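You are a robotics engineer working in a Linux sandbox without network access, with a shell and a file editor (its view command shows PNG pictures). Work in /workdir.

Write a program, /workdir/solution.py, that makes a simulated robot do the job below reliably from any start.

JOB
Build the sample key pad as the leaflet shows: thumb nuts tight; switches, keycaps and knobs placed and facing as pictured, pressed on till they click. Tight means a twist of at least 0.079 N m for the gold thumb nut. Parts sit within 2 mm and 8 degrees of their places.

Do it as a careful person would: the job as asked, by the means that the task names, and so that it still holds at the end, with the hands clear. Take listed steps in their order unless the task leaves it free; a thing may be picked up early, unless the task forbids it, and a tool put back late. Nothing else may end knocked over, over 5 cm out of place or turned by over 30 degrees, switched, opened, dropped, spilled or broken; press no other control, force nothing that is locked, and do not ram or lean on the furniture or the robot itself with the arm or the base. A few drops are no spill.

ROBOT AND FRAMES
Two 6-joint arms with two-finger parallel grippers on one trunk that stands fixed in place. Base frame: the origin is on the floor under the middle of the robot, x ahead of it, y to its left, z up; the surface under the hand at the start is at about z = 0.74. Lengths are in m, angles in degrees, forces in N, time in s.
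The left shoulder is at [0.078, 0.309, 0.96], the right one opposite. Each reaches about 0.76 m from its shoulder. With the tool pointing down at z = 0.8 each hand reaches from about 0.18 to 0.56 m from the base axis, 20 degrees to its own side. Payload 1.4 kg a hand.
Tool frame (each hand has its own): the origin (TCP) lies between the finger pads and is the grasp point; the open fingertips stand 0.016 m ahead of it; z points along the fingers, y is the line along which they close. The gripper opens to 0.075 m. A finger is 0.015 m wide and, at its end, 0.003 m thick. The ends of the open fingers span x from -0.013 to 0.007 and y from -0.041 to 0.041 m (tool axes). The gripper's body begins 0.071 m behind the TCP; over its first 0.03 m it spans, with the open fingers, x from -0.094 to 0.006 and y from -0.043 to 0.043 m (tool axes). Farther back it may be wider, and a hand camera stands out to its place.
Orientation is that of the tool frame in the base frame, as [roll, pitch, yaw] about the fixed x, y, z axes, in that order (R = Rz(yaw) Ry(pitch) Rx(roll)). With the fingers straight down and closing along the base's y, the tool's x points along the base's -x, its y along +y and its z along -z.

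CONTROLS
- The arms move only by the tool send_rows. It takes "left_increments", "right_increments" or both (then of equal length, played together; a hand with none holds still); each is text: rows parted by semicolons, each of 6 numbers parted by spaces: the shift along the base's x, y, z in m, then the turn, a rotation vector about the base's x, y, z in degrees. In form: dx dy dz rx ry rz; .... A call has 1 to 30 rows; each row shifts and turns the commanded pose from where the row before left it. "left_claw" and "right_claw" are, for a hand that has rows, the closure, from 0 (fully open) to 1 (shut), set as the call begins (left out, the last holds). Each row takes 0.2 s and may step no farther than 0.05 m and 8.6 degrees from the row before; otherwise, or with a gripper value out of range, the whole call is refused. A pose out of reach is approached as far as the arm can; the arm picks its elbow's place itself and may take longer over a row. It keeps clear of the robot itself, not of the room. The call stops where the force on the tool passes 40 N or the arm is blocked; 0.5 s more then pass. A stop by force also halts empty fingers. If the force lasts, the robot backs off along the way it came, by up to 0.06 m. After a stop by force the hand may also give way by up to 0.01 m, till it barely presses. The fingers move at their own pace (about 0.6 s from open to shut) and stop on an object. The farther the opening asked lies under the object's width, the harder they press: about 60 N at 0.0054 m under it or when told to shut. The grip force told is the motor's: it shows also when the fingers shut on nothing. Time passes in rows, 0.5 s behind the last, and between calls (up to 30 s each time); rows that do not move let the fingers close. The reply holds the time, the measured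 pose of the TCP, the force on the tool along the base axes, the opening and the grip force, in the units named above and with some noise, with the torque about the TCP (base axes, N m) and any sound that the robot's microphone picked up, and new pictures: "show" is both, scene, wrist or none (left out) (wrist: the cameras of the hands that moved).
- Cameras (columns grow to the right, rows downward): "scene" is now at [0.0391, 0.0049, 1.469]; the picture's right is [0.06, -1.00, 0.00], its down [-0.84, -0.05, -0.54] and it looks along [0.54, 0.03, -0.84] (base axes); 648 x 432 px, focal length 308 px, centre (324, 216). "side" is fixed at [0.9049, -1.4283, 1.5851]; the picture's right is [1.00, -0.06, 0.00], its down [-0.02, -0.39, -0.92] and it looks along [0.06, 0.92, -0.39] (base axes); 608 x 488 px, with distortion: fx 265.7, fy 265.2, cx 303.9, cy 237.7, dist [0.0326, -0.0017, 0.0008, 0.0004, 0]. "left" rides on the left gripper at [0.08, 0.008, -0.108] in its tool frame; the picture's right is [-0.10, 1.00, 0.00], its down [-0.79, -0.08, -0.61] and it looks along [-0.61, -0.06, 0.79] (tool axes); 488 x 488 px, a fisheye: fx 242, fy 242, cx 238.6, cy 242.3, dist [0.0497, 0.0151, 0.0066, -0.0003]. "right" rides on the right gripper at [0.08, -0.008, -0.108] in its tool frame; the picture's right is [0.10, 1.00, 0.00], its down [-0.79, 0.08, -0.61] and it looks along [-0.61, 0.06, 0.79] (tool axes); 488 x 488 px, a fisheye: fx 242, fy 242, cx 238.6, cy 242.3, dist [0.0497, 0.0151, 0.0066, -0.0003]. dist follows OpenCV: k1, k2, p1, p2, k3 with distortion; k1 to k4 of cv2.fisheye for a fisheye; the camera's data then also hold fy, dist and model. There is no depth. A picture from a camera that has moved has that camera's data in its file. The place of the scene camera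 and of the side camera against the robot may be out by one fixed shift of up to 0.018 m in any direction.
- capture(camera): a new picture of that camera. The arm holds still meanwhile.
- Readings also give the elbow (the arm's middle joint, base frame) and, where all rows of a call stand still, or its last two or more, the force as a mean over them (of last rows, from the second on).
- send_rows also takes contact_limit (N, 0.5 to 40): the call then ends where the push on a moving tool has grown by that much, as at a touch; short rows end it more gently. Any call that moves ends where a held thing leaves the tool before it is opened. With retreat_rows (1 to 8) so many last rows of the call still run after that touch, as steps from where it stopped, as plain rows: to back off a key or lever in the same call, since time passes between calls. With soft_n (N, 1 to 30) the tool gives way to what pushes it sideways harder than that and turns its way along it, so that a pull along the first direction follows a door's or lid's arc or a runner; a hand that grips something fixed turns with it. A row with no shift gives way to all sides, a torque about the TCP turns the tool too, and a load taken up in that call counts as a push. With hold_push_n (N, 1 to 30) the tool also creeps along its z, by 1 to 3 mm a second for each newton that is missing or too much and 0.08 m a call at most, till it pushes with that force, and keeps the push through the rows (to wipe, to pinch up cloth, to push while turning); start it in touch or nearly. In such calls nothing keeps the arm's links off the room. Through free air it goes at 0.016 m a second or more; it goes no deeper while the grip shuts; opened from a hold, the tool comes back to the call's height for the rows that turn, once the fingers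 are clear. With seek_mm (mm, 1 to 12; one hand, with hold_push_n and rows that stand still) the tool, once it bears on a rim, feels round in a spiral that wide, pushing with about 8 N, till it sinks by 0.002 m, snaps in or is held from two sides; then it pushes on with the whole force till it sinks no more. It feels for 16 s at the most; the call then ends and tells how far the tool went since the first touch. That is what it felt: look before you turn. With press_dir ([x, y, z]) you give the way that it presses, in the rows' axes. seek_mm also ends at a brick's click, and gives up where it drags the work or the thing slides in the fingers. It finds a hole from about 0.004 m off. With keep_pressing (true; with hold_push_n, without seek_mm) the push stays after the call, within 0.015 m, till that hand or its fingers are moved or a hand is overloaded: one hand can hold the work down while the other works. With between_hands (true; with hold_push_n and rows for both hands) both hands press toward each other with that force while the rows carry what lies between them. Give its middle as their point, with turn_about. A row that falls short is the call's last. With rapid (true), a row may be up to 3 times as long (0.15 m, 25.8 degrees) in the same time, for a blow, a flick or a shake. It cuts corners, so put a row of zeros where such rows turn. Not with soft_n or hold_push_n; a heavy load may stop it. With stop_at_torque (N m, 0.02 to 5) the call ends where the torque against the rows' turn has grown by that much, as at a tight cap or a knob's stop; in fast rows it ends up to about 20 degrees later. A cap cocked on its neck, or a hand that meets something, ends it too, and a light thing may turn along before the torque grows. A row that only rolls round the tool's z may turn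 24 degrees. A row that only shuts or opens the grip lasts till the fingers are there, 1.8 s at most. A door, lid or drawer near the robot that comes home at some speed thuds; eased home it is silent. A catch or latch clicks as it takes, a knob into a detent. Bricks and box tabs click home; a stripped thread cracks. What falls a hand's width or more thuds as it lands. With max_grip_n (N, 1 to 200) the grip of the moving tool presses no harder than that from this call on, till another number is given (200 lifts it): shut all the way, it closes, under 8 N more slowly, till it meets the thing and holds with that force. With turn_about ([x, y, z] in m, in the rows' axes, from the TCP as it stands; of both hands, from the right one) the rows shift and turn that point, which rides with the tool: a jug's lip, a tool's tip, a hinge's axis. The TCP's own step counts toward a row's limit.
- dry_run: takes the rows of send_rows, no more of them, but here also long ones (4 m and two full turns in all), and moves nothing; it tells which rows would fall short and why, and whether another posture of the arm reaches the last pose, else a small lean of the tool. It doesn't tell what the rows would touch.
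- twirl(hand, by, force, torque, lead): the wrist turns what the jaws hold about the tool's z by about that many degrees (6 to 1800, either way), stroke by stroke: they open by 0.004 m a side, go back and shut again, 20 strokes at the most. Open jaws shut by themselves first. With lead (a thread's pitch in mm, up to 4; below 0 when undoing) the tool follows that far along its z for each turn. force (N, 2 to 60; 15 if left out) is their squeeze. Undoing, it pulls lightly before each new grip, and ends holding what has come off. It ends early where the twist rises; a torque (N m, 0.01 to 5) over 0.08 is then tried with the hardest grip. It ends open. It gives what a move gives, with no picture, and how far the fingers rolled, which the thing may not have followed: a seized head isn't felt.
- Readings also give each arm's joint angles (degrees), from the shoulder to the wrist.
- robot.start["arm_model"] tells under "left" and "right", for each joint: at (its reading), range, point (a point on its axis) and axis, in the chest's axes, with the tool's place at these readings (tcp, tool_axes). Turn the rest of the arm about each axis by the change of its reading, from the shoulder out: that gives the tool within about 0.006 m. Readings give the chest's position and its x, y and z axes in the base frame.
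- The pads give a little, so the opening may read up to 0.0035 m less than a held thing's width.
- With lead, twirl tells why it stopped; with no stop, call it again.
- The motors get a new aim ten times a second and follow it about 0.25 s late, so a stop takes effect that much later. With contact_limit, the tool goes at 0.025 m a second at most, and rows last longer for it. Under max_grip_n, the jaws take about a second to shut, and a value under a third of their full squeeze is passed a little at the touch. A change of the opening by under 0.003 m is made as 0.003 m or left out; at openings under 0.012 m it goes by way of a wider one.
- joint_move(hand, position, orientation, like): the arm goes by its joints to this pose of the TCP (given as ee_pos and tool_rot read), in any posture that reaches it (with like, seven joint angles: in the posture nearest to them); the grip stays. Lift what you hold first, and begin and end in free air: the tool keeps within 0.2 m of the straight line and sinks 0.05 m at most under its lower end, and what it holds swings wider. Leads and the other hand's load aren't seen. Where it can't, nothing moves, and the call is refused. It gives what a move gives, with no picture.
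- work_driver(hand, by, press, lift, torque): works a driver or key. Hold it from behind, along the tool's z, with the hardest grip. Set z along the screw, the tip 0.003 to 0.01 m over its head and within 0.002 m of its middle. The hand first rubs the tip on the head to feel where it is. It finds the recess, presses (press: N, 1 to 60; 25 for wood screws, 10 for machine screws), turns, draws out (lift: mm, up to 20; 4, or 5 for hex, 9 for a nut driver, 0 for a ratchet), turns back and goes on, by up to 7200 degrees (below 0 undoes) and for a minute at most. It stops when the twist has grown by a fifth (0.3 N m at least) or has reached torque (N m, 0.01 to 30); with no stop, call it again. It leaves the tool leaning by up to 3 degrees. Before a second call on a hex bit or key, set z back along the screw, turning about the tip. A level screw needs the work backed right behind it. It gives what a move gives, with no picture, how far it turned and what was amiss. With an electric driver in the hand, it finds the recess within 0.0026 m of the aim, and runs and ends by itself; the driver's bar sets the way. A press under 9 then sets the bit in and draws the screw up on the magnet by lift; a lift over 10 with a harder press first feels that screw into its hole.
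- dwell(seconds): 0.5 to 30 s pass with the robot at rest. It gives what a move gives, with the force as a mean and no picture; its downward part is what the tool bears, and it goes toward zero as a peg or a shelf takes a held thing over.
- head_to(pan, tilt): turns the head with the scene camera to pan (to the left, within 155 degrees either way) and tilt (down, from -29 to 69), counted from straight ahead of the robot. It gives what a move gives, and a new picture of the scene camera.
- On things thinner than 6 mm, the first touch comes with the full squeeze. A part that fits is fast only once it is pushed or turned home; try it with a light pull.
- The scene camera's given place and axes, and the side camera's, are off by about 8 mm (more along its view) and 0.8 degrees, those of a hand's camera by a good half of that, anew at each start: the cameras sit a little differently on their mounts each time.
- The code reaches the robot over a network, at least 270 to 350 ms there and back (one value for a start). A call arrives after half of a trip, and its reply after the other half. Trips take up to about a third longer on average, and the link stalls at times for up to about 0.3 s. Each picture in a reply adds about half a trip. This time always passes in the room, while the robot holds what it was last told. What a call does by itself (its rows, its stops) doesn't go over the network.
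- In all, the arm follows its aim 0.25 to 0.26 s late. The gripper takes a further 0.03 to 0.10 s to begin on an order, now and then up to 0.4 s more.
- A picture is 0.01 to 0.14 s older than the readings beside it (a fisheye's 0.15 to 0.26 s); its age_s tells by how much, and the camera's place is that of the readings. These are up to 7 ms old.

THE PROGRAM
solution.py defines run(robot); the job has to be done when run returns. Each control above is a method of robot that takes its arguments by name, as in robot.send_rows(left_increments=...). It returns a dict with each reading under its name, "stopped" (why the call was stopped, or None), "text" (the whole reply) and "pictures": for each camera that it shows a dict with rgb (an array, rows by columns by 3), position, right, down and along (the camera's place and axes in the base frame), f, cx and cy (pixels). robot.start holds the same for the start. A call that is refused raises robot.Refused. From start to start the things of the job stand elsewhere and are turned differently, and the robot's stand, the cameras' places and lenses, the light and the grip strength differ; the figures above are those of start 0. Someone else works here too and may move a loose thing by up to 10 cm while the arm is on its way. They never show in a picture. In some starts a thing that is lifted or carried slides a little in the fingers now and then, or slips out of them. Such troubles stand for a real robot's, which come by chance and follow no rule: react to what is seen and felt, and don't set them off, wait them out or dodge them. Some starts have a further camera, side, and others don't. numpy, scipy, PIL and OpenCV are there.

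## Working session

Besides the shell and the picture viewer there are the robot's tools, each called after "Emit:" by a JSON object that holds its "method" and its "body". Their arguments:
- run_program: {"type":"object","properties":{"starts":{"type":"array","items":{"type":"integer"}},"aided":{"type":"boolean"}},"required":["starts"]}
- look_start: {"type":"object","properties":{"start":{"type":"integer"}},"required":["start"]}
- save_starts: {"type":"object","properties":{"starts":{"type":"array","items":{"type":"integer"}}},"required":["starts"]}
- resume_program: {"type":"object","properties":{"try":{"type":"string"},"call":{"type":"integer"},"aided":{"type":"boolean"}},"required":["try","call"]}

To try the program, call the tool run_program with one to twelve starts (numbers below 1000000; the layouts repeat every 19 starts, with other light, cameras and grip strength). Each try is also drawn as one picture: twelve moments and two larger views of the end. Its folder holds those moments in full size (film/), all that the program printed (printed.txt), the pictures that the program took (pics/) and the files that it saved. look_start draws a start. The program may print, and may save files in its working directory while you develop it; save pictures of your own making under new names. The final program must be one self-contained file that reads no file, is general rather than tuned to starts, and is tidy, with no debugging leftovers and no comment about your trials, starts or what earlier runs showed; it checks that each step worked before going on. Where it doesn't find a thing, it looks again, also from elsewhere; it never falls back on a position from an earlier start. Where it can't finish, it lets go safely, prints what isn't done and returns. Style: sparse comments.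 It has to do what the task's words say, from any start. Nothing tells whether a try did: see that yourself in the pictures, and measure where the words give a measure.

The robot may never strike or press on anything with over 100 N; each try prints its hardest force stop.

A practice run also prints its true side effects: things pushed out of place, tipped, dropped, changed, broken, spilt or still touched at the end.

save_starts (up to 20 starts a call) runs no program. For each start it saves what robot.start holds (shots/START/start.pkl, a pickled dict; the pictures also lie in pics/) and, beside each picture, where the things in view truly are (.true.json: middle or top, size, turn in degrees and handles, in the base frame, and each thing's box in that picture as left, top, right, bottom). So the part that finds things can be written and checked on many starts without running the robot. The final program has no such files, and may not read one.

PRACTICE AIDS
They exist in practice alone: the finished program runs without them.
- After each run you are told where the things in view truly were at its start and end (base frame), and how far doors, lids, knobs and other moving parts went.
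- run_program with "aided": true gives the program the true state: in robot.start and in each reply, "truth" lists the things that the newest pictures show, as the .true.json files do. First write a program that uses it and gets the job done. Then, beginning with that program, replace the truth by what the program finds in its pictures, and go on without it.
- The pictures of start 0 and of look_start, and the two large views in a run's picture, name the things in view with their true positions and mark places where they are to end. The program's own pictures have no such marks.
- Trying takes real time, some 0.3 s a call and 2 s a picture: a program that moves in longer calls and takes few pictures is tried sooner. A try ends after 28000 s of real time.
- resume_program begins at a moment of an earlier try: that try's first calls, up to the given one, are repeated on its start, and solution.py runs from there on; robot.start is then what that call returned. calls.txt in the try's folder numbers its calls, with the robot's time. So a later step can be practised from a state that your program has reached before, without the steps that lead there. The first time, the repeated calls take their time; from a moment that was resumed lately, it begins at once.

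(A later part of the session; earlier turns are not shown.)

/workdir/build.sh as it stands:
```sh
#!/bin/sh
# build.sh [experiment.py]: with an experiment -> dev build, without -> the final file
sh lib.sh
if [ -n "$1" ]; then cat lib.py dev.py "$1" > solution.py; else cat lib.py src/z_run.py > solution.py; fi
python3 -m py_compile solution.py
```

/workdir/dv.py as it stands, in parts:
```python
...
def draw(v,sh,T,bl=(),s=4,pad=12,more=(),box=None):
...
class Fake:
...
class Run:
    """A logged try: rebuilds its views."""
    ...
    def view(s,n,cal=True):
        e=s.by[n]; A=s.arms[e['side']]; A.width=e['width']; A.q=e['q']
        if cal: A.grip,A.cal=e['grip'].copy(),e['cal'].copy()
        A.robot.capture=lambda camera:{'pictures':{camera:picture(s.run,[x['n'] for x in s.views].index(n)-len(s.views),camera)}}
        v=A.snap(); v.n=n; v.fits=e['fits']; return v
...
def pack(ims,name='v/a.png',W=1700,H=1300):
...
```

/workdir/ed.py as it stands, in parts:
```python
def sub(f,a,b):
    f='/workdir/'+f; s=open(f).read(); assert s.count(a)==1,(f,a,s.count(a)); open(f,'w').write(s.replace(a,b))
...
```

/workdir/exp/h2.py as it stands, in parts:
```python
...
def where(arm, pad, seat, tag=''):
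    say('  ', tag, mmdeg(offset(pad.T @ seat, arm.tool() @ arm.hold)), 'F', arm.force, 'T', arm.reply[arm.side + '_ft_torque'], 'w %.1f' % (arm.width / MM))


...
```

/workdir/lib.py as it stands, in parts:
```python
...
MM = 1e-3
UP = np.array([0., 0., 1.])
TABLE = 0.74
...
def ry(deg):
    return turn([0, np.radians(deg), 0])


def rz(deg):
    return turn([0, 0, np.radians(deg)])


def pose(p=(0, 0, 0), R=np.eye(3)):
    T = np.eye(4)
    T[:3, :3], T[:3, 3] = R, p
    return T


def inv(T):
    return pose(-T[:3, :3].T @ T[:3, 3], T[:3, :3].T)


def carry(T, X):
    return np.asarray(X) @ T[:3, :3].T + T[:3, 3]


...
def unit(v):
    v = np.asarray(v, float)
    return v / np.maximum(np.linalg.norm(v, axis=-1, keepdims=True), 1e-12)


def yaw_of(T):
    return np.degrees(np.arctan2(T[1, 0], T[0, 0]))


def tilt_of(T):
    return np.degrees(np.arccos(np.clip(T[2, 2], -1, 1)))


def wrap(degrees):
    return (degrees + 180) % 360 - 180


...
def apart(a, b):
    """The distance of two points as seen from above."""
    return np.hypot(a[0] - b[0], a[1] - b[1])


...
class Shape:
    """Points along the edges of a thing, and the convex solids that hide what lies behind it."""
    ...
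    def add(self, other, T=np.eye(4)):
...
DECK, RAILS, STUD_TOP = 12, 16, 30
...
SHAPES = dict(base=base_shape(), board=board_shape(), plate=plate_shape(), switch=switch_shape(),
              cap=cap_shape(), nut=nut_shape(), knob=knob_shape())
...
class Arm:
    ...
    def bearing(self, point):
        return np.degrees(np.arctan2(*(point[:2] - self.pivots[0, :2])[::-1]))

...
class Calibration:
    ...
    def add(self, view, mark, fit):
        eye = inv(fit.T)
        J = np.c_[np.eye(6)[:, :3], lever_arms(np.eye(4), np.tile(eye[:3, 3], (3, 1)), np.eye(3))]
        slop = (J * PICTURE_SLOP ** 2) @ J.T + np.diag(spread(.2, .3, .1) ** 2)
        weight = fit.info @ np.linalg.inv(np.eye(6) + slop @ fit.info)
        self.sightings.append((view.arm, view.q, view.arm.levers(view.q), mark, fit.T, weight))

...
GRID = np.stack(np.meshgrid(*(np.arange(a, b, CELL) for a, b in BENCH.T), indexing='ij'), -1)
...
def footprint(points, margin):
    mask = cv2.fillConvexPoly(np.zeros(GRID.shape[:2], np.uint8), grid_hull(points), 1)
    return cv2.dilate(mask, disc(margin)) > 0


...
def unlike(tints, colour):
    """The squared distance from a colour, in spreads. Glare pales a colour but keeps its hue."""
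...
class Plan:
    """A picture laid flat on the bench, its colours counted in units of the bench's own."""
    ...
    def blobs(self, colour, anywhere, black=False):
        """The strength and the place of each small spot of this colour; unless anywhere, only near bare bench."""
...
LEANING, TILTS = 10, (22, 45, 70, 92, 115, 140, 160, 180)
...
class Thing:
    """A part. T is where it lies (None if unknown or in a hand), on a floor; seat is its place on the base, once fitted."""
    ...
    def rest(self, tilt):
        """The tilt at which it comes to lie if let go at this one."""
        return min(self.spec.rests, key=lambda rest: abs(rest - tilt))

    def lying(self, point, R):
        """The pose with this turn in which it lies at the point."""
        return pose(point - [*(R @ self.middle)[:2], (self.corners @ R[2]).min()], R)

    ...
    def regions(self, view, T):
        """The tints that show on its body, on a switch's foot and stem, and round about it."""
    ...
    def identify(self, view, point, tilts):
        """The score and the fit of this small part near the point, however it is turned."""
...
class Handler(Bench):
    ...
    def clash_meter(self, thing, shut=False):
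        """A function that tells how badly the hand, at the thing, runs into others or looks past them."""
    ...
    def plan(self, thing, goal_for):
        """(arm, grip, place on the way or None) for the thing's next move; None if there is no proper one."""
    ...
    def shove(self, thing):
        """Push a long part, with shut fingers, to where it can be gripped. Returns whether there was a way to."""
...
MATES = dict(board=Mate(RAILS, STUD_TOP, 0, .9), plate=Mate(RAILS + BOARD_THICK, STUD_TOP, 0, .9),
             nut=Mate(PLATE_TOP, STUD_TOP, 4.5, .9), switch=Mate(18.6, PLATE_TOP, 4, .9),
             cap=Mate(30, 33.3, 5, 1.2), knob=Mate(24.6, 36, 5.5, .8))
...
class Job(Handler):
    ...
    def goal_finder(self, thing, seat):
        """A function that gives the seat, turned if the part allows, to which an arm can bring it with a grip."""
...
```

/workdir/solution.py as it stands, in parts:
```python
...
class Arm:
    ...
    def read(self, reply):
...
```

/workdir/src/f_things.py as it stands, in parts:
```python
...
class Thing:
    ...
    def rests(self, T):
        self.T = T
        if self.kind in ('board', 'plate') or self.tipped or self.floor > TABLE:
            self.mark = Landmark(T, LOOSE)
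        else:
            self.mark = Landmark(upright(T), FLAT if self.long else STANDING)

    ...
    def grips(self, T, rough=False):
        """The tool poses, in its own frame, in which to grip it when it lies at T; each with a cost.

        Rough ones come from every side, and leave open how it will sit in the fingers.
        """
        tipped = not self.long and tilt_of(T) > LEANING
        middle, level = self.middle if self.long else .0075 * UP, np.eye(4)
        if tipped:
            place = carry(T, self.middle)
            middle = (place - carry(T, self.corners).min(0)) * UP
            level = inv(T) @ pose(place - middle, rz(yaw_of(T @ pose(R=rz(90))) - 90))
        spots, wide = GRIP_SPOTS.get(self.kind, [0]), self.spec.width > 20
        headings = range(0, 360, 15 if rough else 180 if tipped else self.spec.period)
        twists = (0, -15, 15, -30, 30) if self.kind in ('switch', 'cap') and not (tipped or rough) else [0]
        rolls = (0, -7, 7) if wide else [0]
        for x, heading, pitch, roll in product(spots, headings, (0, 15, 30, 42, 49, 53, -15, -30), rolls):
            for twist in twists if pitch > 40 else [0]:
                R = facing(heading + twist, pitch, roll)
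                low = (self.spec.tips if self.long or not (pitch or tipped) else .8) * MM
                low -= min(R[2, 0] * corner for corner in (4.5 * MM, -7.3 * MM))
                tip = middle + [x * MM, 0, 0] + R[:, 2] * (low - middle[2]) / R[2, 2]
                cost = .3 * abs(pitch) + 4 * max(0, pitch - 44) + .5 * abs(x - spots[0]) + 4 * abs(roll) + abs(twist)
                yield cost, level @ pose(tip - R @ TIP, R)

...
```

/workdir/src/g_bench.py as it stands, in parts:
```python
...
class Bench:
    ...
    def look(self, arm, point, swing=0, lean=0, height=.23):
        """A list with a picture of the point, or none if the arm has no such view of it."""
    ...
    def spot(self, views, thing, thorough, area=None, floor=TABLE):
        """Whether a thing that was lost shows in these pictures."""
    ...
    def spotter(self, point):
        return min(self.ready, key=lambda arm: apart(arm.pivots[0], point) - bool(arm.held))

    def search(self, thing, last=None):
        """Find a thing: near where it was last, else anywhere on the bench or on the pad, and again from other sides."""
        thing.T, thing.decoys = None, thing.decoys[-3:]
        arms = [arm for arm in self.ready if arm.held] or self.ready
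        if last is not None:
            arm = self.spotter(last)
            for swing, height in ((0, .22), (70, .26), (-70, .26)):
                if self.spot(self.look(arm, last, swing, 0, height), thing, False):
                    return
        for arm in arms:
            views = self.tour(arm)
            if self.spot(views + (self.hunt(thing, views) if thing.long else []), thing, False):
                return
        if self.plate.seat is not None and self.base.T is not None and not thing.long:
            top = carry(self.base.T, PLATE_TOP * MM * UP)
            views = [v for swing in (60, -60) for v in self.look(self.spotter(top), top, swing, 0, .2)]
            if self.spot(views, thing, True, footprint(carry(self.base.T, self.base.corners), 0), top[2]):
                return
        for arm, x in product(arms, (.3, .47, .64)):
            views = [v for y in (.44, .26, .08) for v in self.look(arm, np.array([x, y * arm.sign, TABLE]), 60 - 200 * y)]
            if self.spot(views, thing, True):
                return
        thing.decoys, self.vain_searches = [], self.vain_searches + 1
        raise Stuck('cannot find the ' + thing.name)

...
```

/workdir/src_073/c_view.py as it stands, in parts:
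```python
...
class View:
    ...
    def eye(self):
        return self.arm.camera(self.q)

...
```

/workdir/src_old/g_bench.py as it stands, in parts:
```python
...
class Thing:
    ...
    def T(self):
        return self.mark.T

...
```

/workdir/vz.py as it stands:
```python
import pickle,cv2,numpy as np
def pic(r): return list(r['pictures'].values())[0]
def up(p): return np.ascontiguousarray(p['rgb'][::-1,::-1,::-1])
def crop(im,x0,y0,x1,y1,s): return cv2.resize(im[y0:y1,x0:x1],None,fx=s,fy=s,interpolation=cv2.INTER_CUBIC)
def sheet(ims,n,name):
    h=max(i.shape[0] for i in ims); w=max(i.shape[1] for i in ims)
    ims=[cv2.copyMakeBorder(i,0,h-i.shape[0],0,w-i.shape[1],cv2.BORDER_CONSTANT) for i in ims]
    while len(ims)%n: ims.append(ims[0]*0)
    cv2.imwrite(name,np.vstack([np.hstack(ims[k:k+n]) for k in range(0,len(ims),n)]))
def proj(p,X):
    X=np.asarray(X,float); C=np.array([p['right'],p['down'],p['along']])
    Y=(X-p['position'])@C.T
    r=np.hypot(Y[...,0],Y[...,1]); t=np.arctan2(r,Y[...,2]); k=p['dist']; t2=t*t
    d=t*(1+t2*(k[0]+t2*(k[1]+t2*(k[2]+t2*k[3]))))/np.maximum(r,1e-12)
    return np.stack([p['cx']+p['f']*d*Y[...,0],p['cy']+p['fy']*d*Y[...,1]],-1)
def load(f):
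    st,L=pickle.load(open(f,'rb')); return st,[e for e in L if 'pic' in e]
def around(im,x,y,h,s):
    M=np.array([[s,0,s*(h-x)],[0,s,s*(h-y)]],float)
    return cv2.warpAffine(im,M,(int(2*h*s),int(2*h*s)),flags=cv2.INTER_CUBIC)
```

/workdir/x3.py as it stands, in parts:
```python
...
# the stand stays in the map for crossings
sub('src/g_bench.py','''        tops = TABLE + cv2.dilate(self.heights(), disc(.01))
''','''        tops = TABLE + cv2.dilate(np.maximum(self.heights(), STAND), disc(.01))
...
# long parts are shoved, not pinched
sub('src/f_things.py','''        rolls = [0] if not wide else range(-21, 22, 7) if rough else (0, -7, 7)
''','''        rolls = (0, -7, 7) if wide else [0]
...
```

View /workdir/v/a.png

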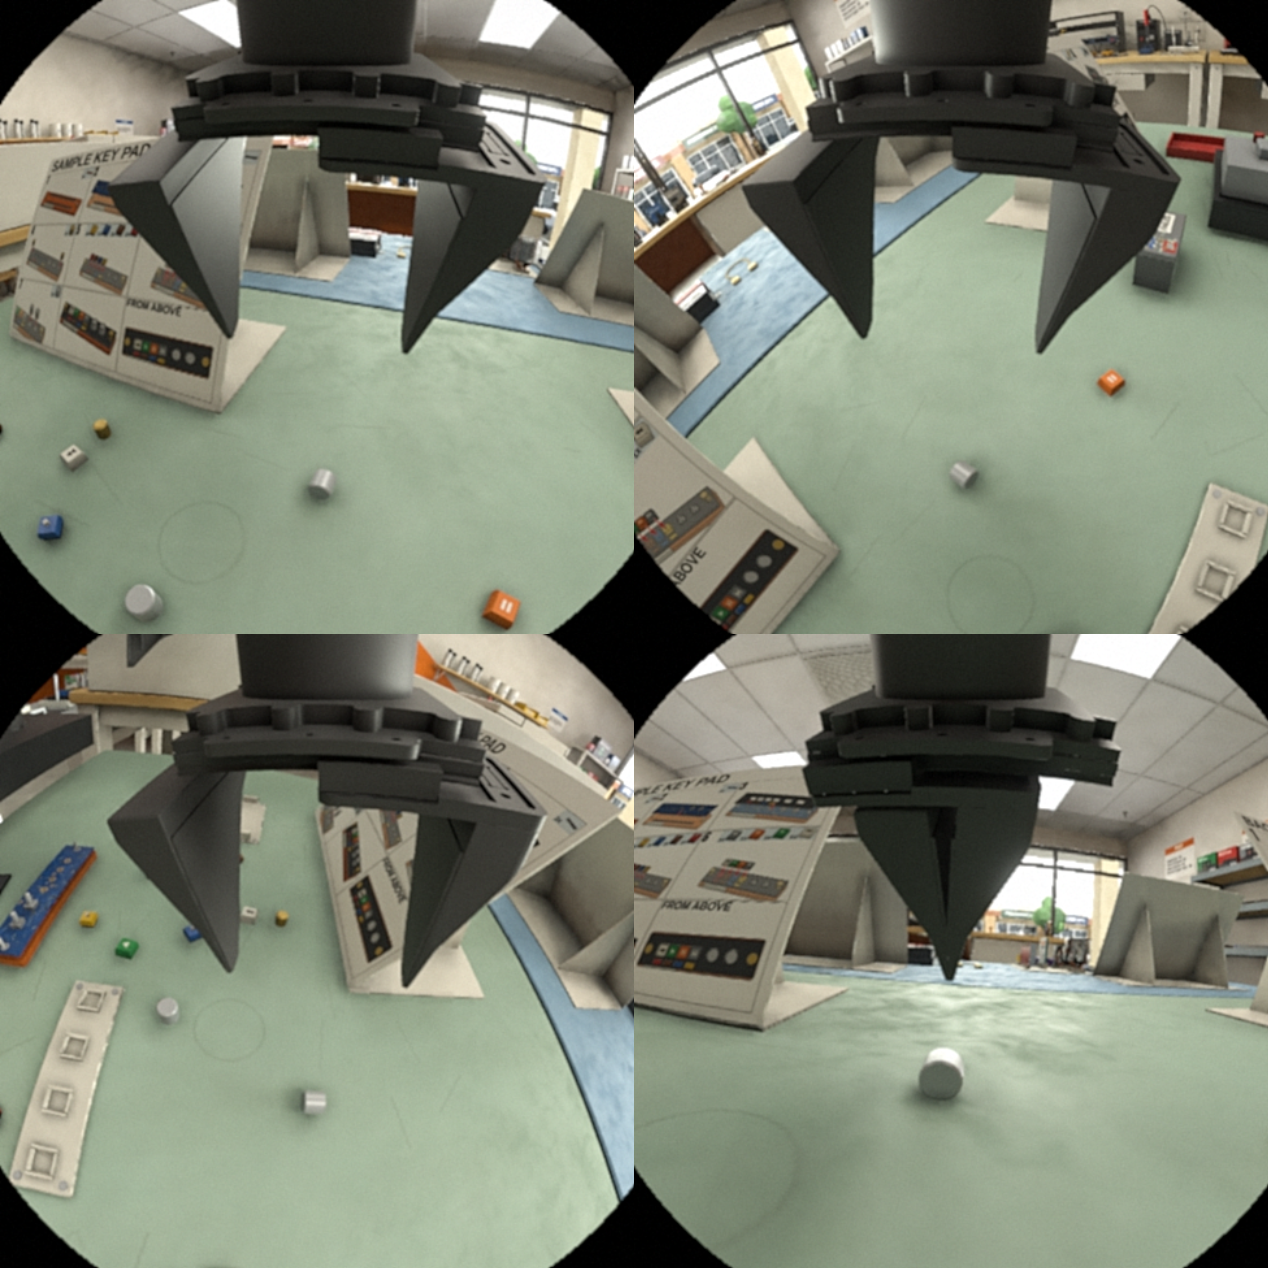

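```bash
cd /workdir; export OMP_NUM_THREADS=1 OPENBLAS_NUM_THREADS=1; cat > x6.py <<'E'
from dv import *
R=Run('074_start272')
ims=[]
ns=[e['n'] for e in R.views if e['n']>=446]
ns=[n for n in ns if n+1 not in ns]
for n in ns:
    v=R.view(n)
    k=Thing('knob','silver'); pl=Plan(v,.007)
    b=[(s,xy) for s,xy in pl.blobs('silver',False) if apart(xy,(.612,-.2))<.025]
    if not b: continue
    p=np.r_[b[0][1],TABLE]
    sc,f=k.identify(v,p,(0,*TILTS)); T=v.eye@f.T
    body,foot,stem,around=k.regions(v,f.T)
    alike=(unlike(around,'silver')<9)&(np.hypot(*(around-np.median(body,0))[:,1:].T)<.05)
    print(n,'far %.2f'%np.linalg.norm(p-v.eye[:3,3]),'id',round(sc,2),'q',round(f.quality,2),f.count,'tilt',round(tilt_of(T)),'yaw',round(yaw_of(T)),'toward %.2f'%unit(inv(f.T)[:3,3])[2],'unlike %.2f'%(unlike(body,'silver')>10).mean(),'alike %.2f'%alike.mean(),np.median(body,0))
    ims.append(draw(v,k.shape,f.T,v.hand,s=8,pad=8))
pack(ims)
E
python3 x6.py; sed -n 1,179p src/c_view.py | grep -n "def refine" -A75 | head -130
```

```text
447 far 0.25 id 0.45 q 0.51 102 tilt 83 yaw 174 toward 0.64 unlike 0.20 alike 0.00 [-0.07  0.08  0.08]
451 far 0.27 id 0.54 q 0.59 96 tilt 86 yaw 147 toward 0.44 unlike 0.13 alike 0.00 [-0.13  0.09  0.08]
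455 far 0.26 id 0.5 q 0.54 68 tilt 88 yaw -50 toward -0.16 unlike 0.02 alike 0.00 [0.1  0.06 0.1 ]
478 far 0.41 id 0.59 q 0.63 38 tilt 86 yaw -89 toward 0.52 unlike 0.08 alike 0.00 [-0.02  0.08  0.07]
481 far 0.36 id 0.65 q 0.8 108 tilt 86 yaw -124 toward 0.57 unlike 0.22 alike 0.01 [-0.22  0.07  0.06]
484 far 0.28 id 0.54 q 0.62 102 tilt 85 yaw 152 toward 0.63 unlike 0.24 alike 0.00 [-0.1   0.08  0.08]
487 far 0.31 id 0.41 q 0.5 96 tilt 86 yaw -157 toward 0.57 unlike 0.21 alike 0.00 [0.02 0.05 0.08]
130:    def refine(self, shape, T, prior, sigma, blockers, reaches=(3, 2, 1.5, 1.5)):
131-        stiff = np.diag(1 / sigma ** 2)
132-        for k, reach in enumerate(reaches):
133-            if k % 2 == 0:
134-                i = self.visible(shape, T, blockers)
135-            if len(i) < 12:
136-                return Fit(T)
137-            uv, normal, J = self.outline(shape, T, i)
138-            J = np.einsum('na,nak->nk', normal, J)
139-            gap, sure = self.nearest_edges(uv, normal, reach)
140-            d, off = np.zeros(6), offset(prior, T)
141-            for _ in range(4):
142-                w = sure / (1 + ((gap - J @ d) / (.3 * reach)) ** 2) ** 2 / .4 ** 2
143-                info = (J.T * w) @ J
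144-                d = np.linalg.solve(info + stiff, (J.T * w) @ gap - stiff @ off)
145-            T = nudge(T, d)
146-        hits = sure * np.exp(-.5 * ((gap - J @ d) / .5) ** 2)
147-        return Fit(T, info, float(hits.mean()), len(i))
148-
149-    def guesses(self, shape, T, sigma, blockers, keep):
150-        """The poses about T whose edges best fall on the picture's."""
151-        i = self.visible(shape, T, blockers)
152-        if len(i) < 12:
153-            return []
154-        rng = np.random.default_rng(0)
155-        uv, normal, J = self.outline(shape, T, rng.permutation(i)[:120])
156-        normal = normal.astype(np.float32)
157-        J = (J * sigma).astype(np.float32)
158-        swing = np.sqrt((J ** 2).sum(1).mean(0))
159-        best = np.zeros((1, 6))
160-        for blur, jitter in ((2., np.ones(6) * 1.2), (2., 2.5 / swing), (1., 1.2 / swing), (1., .7 / swing)):
161-            jitter = np.minimum(jitter, 1.2 if len(best) == 1 else .6)
162-            count = 1200 if len(best) == 1 else 20
163-            d = np.vstack([best, np.repeat(best, count, 0) + rng.normal(size=(len(best) * count, 6)) * jitter])
164-            at = uv + (J.reshape(-1, 6) @ d.T.astype(np.float32)).T.reshape(len(d), -1, 2)
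165-            gx, gy = (self.sample(g, at, cv2.INTER_NEAREST) for g in slopes(self, blur))
166-            across = gx * normal[:, :1] + gy * normal[:, 1:]
167-            score = np.sqrt(np.einsum('abc,abc->ab', across, across)).clip(0, 12).mean(1)
168-            best = d[np.argsort(-score + .03 * (d ** 2).sum(1))[:30]]
169-        apart = []
170-        for d in best:
171-            if all(np.linalg.norm((d - e) * swing) > 1.5 for e in apart):
172-                apart.append(d)
173-        return [nudge(T, d * sigma) for d in apart[:keep]]
174-
175-    def locate(self, shape, T, sigma, blockers, keep=3):
176-        """The best fit of the shape near T, which is known to within sigma."""
177-        starts = [T] + self.guesses(shape, T, sigma, blockers, keep)
178-        fits = [self.refine(shape, S, T, sigma, blockers) for S in starts]
179-        return max(fits, key=lambda f: f.quality - .004 * ((offset(T, f.T) / sigma) ** 2).sum())
```

```bash
cd /workdir; export OMP_NUM_THREADS=1 OPENBLAS_NUM_THREADS=1; python3 - <<'E'
from ed import sub
sub('src/f_things.py', """        rolls = (0, -7, 7) if wide else [0]
""", """        thin = self.kind == 'plate' and T[2, 3] < TABLE + .004 and tilt_of(T) < 3  # a raised finger would pass over it
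        rolls = (0, -7, 7) if wide and not thin else [0]
""")
sub('src/g_bench.py', """            arm = self.spotter(last)
            for swing, height in ((0, .22), (70, .26), (-70, .26)):
                if self.spot(self.look(arm, last, swing, 0, height), thing, False):
                    return
""", """            arm, views = self.spotter(last), []
            for swing, height in ((0, .22), (70, .26), (-70, .26)):
                new = self.look(arm, last, swing, 0, height)
                if self.spot(new, thing, False):
                    return
                views += new
            if self.spot(views, thing, True, footprint(last[None], .08)):
                return
""")
E
sh lib.sh; cat > x7.py <<'E'
from dv import *
import time,sys
R=Run('074_start272')
J=Job(Fake(R.start)); J.ready=J.arms
for a in J.arms: 
    e=[e for e in R.views if e['side']==a.side][-1]; a.grip,a.cal=e['grip'].copy(),e['cal'].copy()
J.tops[:]=np.where(GRID[...,0]<.18,.13,0)
J.base.shape=Shape().add(SHAPES['base']).add(SHAPES['board'], pose([0, 0, RAILS * MM]))
J.base.T=pose([.32,0,TABLE],rz(-90)); J.home=J.base.T
class Done(Exception): pass
def travel(arm,T,claw=None): J.last=(arm.side,T); 
J.travel=travel
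def search(t,last=None): J.went=last
J.search=search
for a in J.arms: a.jaws=lambda *x,**k:None; a.go=lambda *x,**k:None
seat=pose([0,0,MATES['plate'].home*MM])
for x,y,yaw in product((.225,.245,.265),(0,.06,.13),(-90,-78)):
    t0=time.time(); p=J.plate; p.missed=[]; T=pose([x,y,TABLE],rz(yaw)); p.rests(T); out=[]
    for k in range(3):
        m=J.plan(p,J.goal_finder(p,seat))
        if m is not None:
            out.append('grip %s clash %d %s'%(m[0].side,J.clash_meter(p)(p.T@m[1]),'direct' if m[2] is None else 'via')); break
        T0=p.T
        if not J.shove(p): out.append('NONE'); break
        out.append('shove %s to %s'%(J.last[0],J.went[:2].round(3))); p.rests(pose(J.went,T0[:3,:3]))
    print(x,y,yaw,out,'%.0fs'%(time.time()-t0),flush=True)
E
timeout 300 python3 x7.py
```

```text
0.225 0 -90 ['NONE'] 1s
0.225 0 -78 ['NONE'] 1s
0.225 0.06 -90 ['NONE'] 1s
0.225 0.06 -78 ['NONE'] 1s
0.225 0.13 -90 ['NONE'] 1s
0.225 0.13 -78 ['NONE'] 1s
0.245 0 -90 ['NONE'] 1s
0.245 0 -78 ['grip right clash 5 via'] 0s
0.245 0.06 -90 ['NONE'] 1s
0.245 0.06 -78 ['grip right clash 5 via'] 0s
0.245 0.13 -90 ['NONE'] 1s
0.245 0.13 -78 ['grip right clash 5 via'] 1s
0.265 0 -90 ['grip left clash 119 direct'] 0s
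0.265 0 -78 ['grip right clash 11 direct'] 0s
0.265 0.06 -90 ['grip right clash 86 direct'] 1s
0.265 0.06 -78 ['grip right clash 3 direct'] 0s
0.265 0.13 -90 ['grip left clash 0 direct'] 0s
0.265 0.13 -78 ['grip left clash 0 direct'] 0s
```

```bash
cd /workdir; export OMP_NUM_THREADS=1 OPENBLAS_NUM_THREADS=1; cat > x8.py <<'E'
from dv import *
R=Run('074_start272')
J=Job(Fake(R.start)); J.ready=J.arms
views=[R.view(n) for n in (447,451,455)]
it=iter(views*9)
J.look=lambda *a,**k:[next(it)]
J.tour=lambda arm:(_ for _ in ()).throw(SystemExit('fell through to the tour'))
k=[t for t in J.small if t.kind=='knob'][0]
J.search(k,np.array([.63,-.187,TABLE])); print(k.place,tilt_of(k.T))
it=iter(views*9)
try: J.search(J.plate,np.array([.63,-.187,TABLE]))
except SystemExit as e: print(e)
E
time python3 x8.py; sh build.sh; awk 'length>125{print FILENAME": "FNR}' solution.py; grep -n "truth\|open(\|pickle\|say(" solution.py; python3 -c "
import ast;ast.parse(open('solution.py').read())"; python3 -c "import solution"; wc solution.py; head -20 solution.py; cp solution.py final_075.py; rm -rf src_075; cp -r src src_075
```

```text
[ 0.49 -0.13  0.75] 0.10362088291662351
fell through to the tour
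  2231  14157 110235 solution.py
from collections import namedtuple
from functools import lru_cache
from itertools import islice, product

import cv2
import numpy as np
from scipy.spatial.transform import Rotation

MM = 1e-3
UP = np.array([0., 0., 1.])
TABLE = 0.74


def turn(w):
    t = np.sqrt(np.dot(w, w))
    if t < 1e-12:
        return np.eye(3)
    K = np.array([[0, -w[2], w[1]], [w[2], 0, -w[0]], [-w[1], w[0], 0]]) / t
    return np.eye(3) + np.sin(t) * K + (1 - np.cos(t)) * K @ K

real	0m2.156s
user	0m2.046s
sys	0m0.167s
```

```bash
cd /workdir; export OMP_NUM_THREADS=1 OPENBLAS_NUM_THREADS=1; sed -i 's/^k=\[t for t in J.small if t.kind==.knob.\]\[0\]/k,k2=[t for t in J.small if t.kind=="knob"]; k2.rests(pose([.49,-.13,TABLE]))/' x8.py; python3 x8.py; cat > x9.py <<'E'
from dv import *
import time
R=Run('074_start266')
J=Job(Fake(R.start)); J.ready=J.arms
for a in J.arms: 
    e=[e for e in R.views if e['side']==a.side][-1]; a.grip,a.cal=e['grip'].copy(),e['cal'].copy()
J.tops[:]=np.where(GRID[...,0]<.18,.13,0)
J.base.T=pose([.31,0,TABLE],rz(-90)); J.home=J.base.T
def desc(arm,P): 
    h=yaw_of(P@pose(R=rz(90)))-90; return '%s(%.2f,%.2f) sw%d p%d'%(arm.side[0],*P[:2,3],wrap(h-arm.bearing(P[:3,3])),round(np.degrees(np.arcsin(-P[2,0]))))
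for name,tilt in (('orange cap',180),('white cap',180),('silver knob',180),('gold nut',180),('red switch',145)):
  for xy,yaw in (((.63,.06),-73),((.45,.123),-70),((.52,-.2),10),((.28,.2),30)):
    t=[t for t in J.small if t.name==name][0]; t.stops=[]; t.missed=[]; t0=time.time()
    t.rests(t.lying(np.r_[xy,TABLE],rz(yaw)@ry(tilt))); out=[]
    seat=pose([(85 if t.kind=='nut' else -20)*MM,0,MATES[t.kind].home*MM]); gf=J.goal_finder(t,seat)
    for k in range(9):
        m=J.plan(t,gf)
        if m is None: out.append('NONE'); break
        arm,G,T=m
        if T is None: out.append('direct'); break
        t.stops.append(T[:3,3]); out.append('%s>%s=%d'%(desc(arm,t.T@G),desc(arm,T@G),tilt_of(T)))
        t.rests(t.lying(carry(T,t.middle)*[1,1,0]+TABLE*UP,rz(yaw_of(T@pose(R=rz(90)))-90)@ry(t.rest(tilt_of(T)))))
    t.T=None
    print(name,len(out),'%.0fs'%(time.time()-t0),'; '.join(out),flush=True)
E
timeout 280 python3 x9.py
```

```text
[ 0.61 -0.2   0.75] 88.32311588992387
fell through to the tour
orange cap 3 1s l(0.62,0.06) sw40 p42>l(0.45,0.16) sw79 p-36=102; l(0.44,0.15) sw-98 p-30>l(0.44,0.15) sw21 p48=11; direct
orange cap 3 2s l(0.45,0.12) sw-45 p-15>l(0.44,0.14) sw82 p53=112; l(0.45,0.16) sw79 p-30>l(0.44,0.15) sw21 p48=11; direct
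orange cap 3 2s r(0.52,-0.21) sw-91 p-30>r(0.44,-0.14) sw-82 p48=102; r(0.45,-0.16) sw-79 p-30>r(0.44,-0.15) sw-21 p48=11; direct
orange cap 3 1s l(0.28,0.19) sw-34 p-30>l(0.35,0.23) sw73 p48=102; l(0.36,0.25) sw70 p-30>l(0.35,0.24) sw42 p48=11; direct
white cap 3 1s l(0.62,0.06) sw40 p42>l(0.45,0.16) sw79 p-36=102; l(0.44,0.15) sw-98 p-30>l(0.44,0.15) sw21 p48=11; direct
white cap 3 2s l(0.45,0.12) sw-45 p-15>l(0.44,0.14) sw82 p53=112; l(0.45,0.16) sw79 p-30>l(0.44,0.15) sw21 p48=11; direct
white cap 4 2s r(0.52,-0.21) sw-91 p-30>r(0.44,-0.14) sw-82 p48=102; r(0.45,-0.16) sw-79 p-30>r(0.44,-0.15) sw-21 p48=11; r(0.45,-0.15) sw-20 p0>r(0.46,-0.17) sw72 p0=0; direct
white cap 3 1s l(0.28,0.19) sw-34 p-30>l(0.35,0.23) sw73 p48=102; l(0.36,0.25) sw70 p-30>l(0.35,0.24) sw42 p48=11; direct
silver knob 3 2s l(0.63,0.06) sw-5 p42>l(0.45,0.16) sw80 p-26=112; l(0.44,0.15) sw-98 p-30>l(0.44,0.15) sw21 p48=11; direct
silver knob 3 3s l(0.45,0.12) sw-45 p-15>l(0.44,0.15) sw81 p53=112; l(0.45,0.16) sw79 p-30>l(0.44,0.15) sw21 p48=11; direct
silver knob 4 4s r(0.52,-0.20) sw-47 p0>r(0.45,-0.15) sw-20 p0=180; r(0.45,-0.15) sw-20 p-15>r(0.44,-0.15) sw-81 p53=112; r(0.45,-0.16) sw-79 p-30>r(0.47,-0.15) sw-19 p48=11; direct
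silver knob 3 2s l(0.28,0.19) sw-34 p-30>l(0.36,0.23) sw72 p48=102; l(0.36,0.25) sw70 p-30>l(0.35,0.24) sw42 p48=11; direct
gold nut 3 2s l(0.62,0.06) sw-5 p42>l(0.45,0.16) sw79 p-26=112; l(0.44,0.14) sw-97 p-30>l(0.44,0.15) sw21 p48=11; direct
gold nut 3 3s l(0.45,0.12) sw-45 p-15>l(0.44,0.14) sw82 p53=112; l(0.45,0.16) sw79 p-30>l(0.44,0.15) sw21 p48=11; direct
gold nut 4 4s r(0.52,-0.20) sw-47 p0>r(0.45,-0.15) sw-20 p0=180; r(0.45,-0.15) sw-20 p-15>r(0.44,-0.14) sw-82 p53=112; r(0.45,-0.16) sw-79 p-30>r(0.47,-0.15) sw-19 p48=11; direct
gold nut 3 2s l(0.28,0.19) sw-34 p-30>l(0.36,0.23) sw72 p48=102; l(0.36,0.25) sw69 p-30>l(0.35,0.24) sw42 p48=11; direct
red switch 4 2s l(0.63,0.07) sw-50 p49>l(0.44,0.15) sw21 p49=145; l(0.45,0.15) sw20 p0>l(0.45,0.15) sw81 p43=102; l(0.45,0.16) sw79 p-30>l(0.46,0.13) sw23 p48=11; direct
red switch 3 1s l(0.45,0.12) sw-45 p-15>l(0.44,0.14) sw82 p54=76; l(0.45,0.16) sw79 p-30>l(0.44,0.15) sw21 p46=0; direct
red switch 3 2s r(0.52,-0.20) sw-2 p0>r(0.45,-0.15) sw-81 p43=102; r(0.45,-0.16) sw-79 p-30>r(0.44,-0.15) sw-21 p48=11; direct
red switch 3 1s l(0.28,0.20) sw53 p-15>l(0.35,0.24) sw42 p54=76; l(0.37,0.24) sw40 p-30>l(0.35,0.24) sw42 p46=0; direct
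```

Emit:
{"method": "run_program", "body": {"starts": [276,277,278]}}

```text
start 276: the program ran to its end; ended at 1181 s after 557 calls; force stops 0; side effects: none; picture: runs/075_start276/film.png
truly, at the start (base frame, m): key pad base middle [0.562, 0.149, 0.755], turned 52.0 degrees; key pad board middle [0.389, 0.433, 0.753], turned 103.0 degrees; switch plate middle [0.501, 0.375, 0.754], turned -97.0 degrees; gold thumb nut middle [0.312, 0.065, 0.747], turned 51.0 degrees; plain silver knob middle [0.429, 0.125, 0.748], turned 80.0 degrees; gold thumb nut middle [0.443, 0.219, 0.747], turned 11.0 degrees; plain silver knob middle [0.501, -0.102, 0.748], turned 78.0 degrees; red key switch middle [0.625, -0.009, 0.748], turned -154.0 degrees; brown key switch middle [0.496, -0.171, 0.748], turned -72.0 degrees; blue key switch middle [0.59, -0.008, 0.748], turned -82.0 degrees; yellow key switch middle [0.429, 0.17, 0.748], turned 53.0 degrees; white back keycap middle [0.56, 0.027, 0.745], turned -98.0 degrees; green play keycap middle [0.308, -0.062, 0.745], turned -168.0 degrees; orange pause keycap middle [0.448, -0.217, 0.745], turned -64.0 degrees; grey skip keycap middle [0.517, -0.018, 0.745], turned 70.0 degrees; corroded grey battery middle [0.56, -0.41, 0.766], turned -90.0 degrees
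truly, at the end (base frame, m): key pad base middle [0.358, -0.004, 0.755], turned 89.0 degrees; key pad board middle [0.358, -0.003, 0.766], turned 89.0 degrees; switch plate middle [0.358, -0.005, 0.76], turned 89.0 degrees; gold thumb nut middle [0.357, -0.089, 0.77], turned 12.0 degrees; plain silver knob middle [0.358, 0.025, 0.773], turned -6.0 degrees; gold thumb nut middle [0.359, 0.081, 0.77], turned 61.0 degrees; plain silver knob middle [0.359, 0.053, 0.773], turned 65.0 degrees; red key switch middle [0.357, -0.063, 0.766], turned 179.0 degrees; yellow key switch middle [0.358, -0.005, 0.766], turned -90.0 degrees; white back keycap middle [0.357, -0.063, 0.775], turned 90.0 degrees; green play keycap middle [0.357, -0.044, 0.775], turned 90.0 degrees; orange pause keycap middle [0.357, -0.024, 0.775], turned 87.0 degrees; grey skip keycap middle [0.358, -0.005, 0.775], turned 88.0 degrees; battery cover middle [0.445, -0.615, 0.82], turned -90.0 degrees; red thumb nut middle [0.445, -0.672, 0.842], turned -90.0 degrees; corroded grey battery middle [0.56, -0.41, 0.766], turned -90.0 degrees

start 277: the program ran to its end; ended at 1222 s after 561 calls; force stops 0; side effects: none; picture: runs/075_start277/film.png
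truly, at the start (base frame, m): key pad base middle [0.306, 0.174, 0.755], turned -176.0 degrees; key pad board middle [0.396, 0.355, 0.76], turned -112.0 degrees; switch plate middle [0.537, 0.369, 0.758], turned -91.0 degrees; gold thumb nut middle [0.302, -0.089, 0.747], turned 66.0 degrees; plain silver knob middle [0.513, -0.019, 0.748], turned -9.0 degrees; gold thumb nut middle [0.295, -0.135, 0.747], turned -83.0 degrees; plain silver knob middle [0.345, -0.211, 0.748], turned 91.0 degrees; red key switch middle [0.6, 0.066, 0.748], turned -107.0 degrees; brown key switch middle [0.358, -0.049, 0.748], turned 164.0 degrees; blue key switch middle [0.602, 0.182, 0.748], turned 6.0 degrees; yellow key switch middle [0.46, 0.168, 0.748], turned -172.0 degrees; white back keycap middle [0.548, -0.192, 0.745], turned 156.0 degrees; green play keycap middle [0.489, 0.094, 0.745], turned 152.0 degrees; orange pause keycap middle [0.567, -0.1, 0.745], turned 5.0 degrees; grey skip keycap middle [0.418, 0.082, 0.745], turned -176.0 degrees; corroded grey battery middle [0.56, -0.41, 0.766], turned -90.0 degrees
truly, at the end (base frame, m): key pad base middle [0.335, 0.01, 0.755], turned 93.0 degrees; key pad board middle [0.336, 0.01, 0.766], turned 93.0 degrees; switch plate middle [0.336, 0.01, 0.76], turned 93.0 degrees; gold thumb nut middle [0.34, -0.074, 0.77], turned -159.0 degrees; plain silver knob middle [0.334, 0.038, 0.773], turned -67.0 degrees; gold thumb nut middle [0.331, 0.095, 0.77], turned -81.0 degrees; plain silver knob middle [0.333, 0.066, 0.773], turned 173.0 degrees; red key switch middle [0.339, -0.048, 0.766], turned 93.0 degrees; blue key switch middle [0.337, -0.01, 0.766], turned -176.0 degrees; yellow key switch middle [0.336, 0.009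, 0.766], turned 94.0 degrees; white back keycap middle [0.339, -0.048, 0.775], turned 93.0 degrees; green play keycap middle [0.338, -0.029, 0.775], turned 93.0 degrees; orange pause keycap middle [0.337, -0.01, 0.775], turned 91.0 degrees; grey skip keycap middle [0.336, 0.009, 0.775], turned 93.0 degrees; battery cover middle [0.445, -0.615, 0.82], turned -90.0 degrees; red thumb nut middle [0.445, -0.672, 0.842], turned -90.0 degrees
Trouble: something is in the way of the base

start 278: the program ran to its end; ended at 1193 s after 554 calls; force stops 0; side effects: none; picture: runs/075_start278/film.png
truly, at the start (base frame, m): key pad base middle [0.378, 0.059, 0.755], turned 46.0 degrees; key pad board middle [0.389, 0.292, 0.752], turned -90.0 degrees; switch plate middle [0.503, 0.262, 0.755], turned -97.0 degrees; gold thumb nut middle [0.596, 0.16, 0.747], turned 173.0 degrees; plain silver knob middle [0.517, -0.237, 0.748], turned -66.0 degrees; gold thumb nut middle [0.618, -0.241, 0.747], turned -166.0 degrees; plain silver knob middle [0.479, -0.06, 0.748], turned 107.0 degrees; red key switch middle [0.538, 0.057, 0.748], turned 9.0 degrees; brown key switch middle [0.664, -0.22, 0.748], turned -95.0 degrees; blue key switch middle [0.348, -0.247, 0.748], turned -175.0 degrees; yellow key switch middle [0.571, -0.312, 0.748], turned -121.0 degrees; white back keycap middle [0.288, -0.12, 0.745], turned -137.0 degrees; green play keycap middle [0.599, -0.204, 0.745], turned -100.0 degrees; orange pause keycap middle [0.367, -0.105, 0.745], turned 165.0 degrees; grey skip keycap middle [0.274, -0.259, 0.745], turned 127.0 degrees; battery cover middle [0.445, -0.715, 0.82], turned -90.0 degrees
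truly, at the end (base frame, m): key pad base middle [0.314, 0.003, 0.755], turned -92.0 degrees; key pad board middle [0.314, 0.004, 0.766], turned -92.0 degrees; switch plate middle [0.314, 0.004, 0.76], turned -92.0 degrees; gold thumb nut middle [0.317, 0.088, 0.77], turned -158.0 degrees; plain silver knob middle [0.312, -0.052, 0.773], turned -44.0 degrees; gold thumb nut middle [0.311, -0.082, 0.77], turned -103.0 degrees; plain silver knob middle [0.313, -0.024, 0.773], turned 73.0 degrees; red key switch middle [0.316, 0.062, 0.766], turned -92.0 degrees; brown key switch middle [0.316, 0.043, 0.766], turned 178.0 degrees; blue key switch middle [0.315, 0.024, 0.766], turned -92.0 degrees; yellow key switch middle [0.314, 0.005, 0.766], turned -2.0 degrees; white back keycap middle [0.316, 0.062, 0.775], turned -92.0 degrees; green play keycap middle [0.316, 0.043, 0.775], turned -93.0 degrees; orange pause keycap middle [0.315, 0.024, 0.775], turned -92.0 degrees; grey skip keycap middle [0.314, 0.005, 0.775], turned -92.0 degrees; battery cover middle [0.445, -0.715, 0.82], turned -90.0 degrees
```

```bash
cd /workdir; cmp solution.py final_075.py && echo same; ls runs | tail -4; cat runs/075_start27*/printed.txt
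```

```text
same
074_start272
075_start276
075_start277
075_start278
Trouble: something is in the way of the base
```

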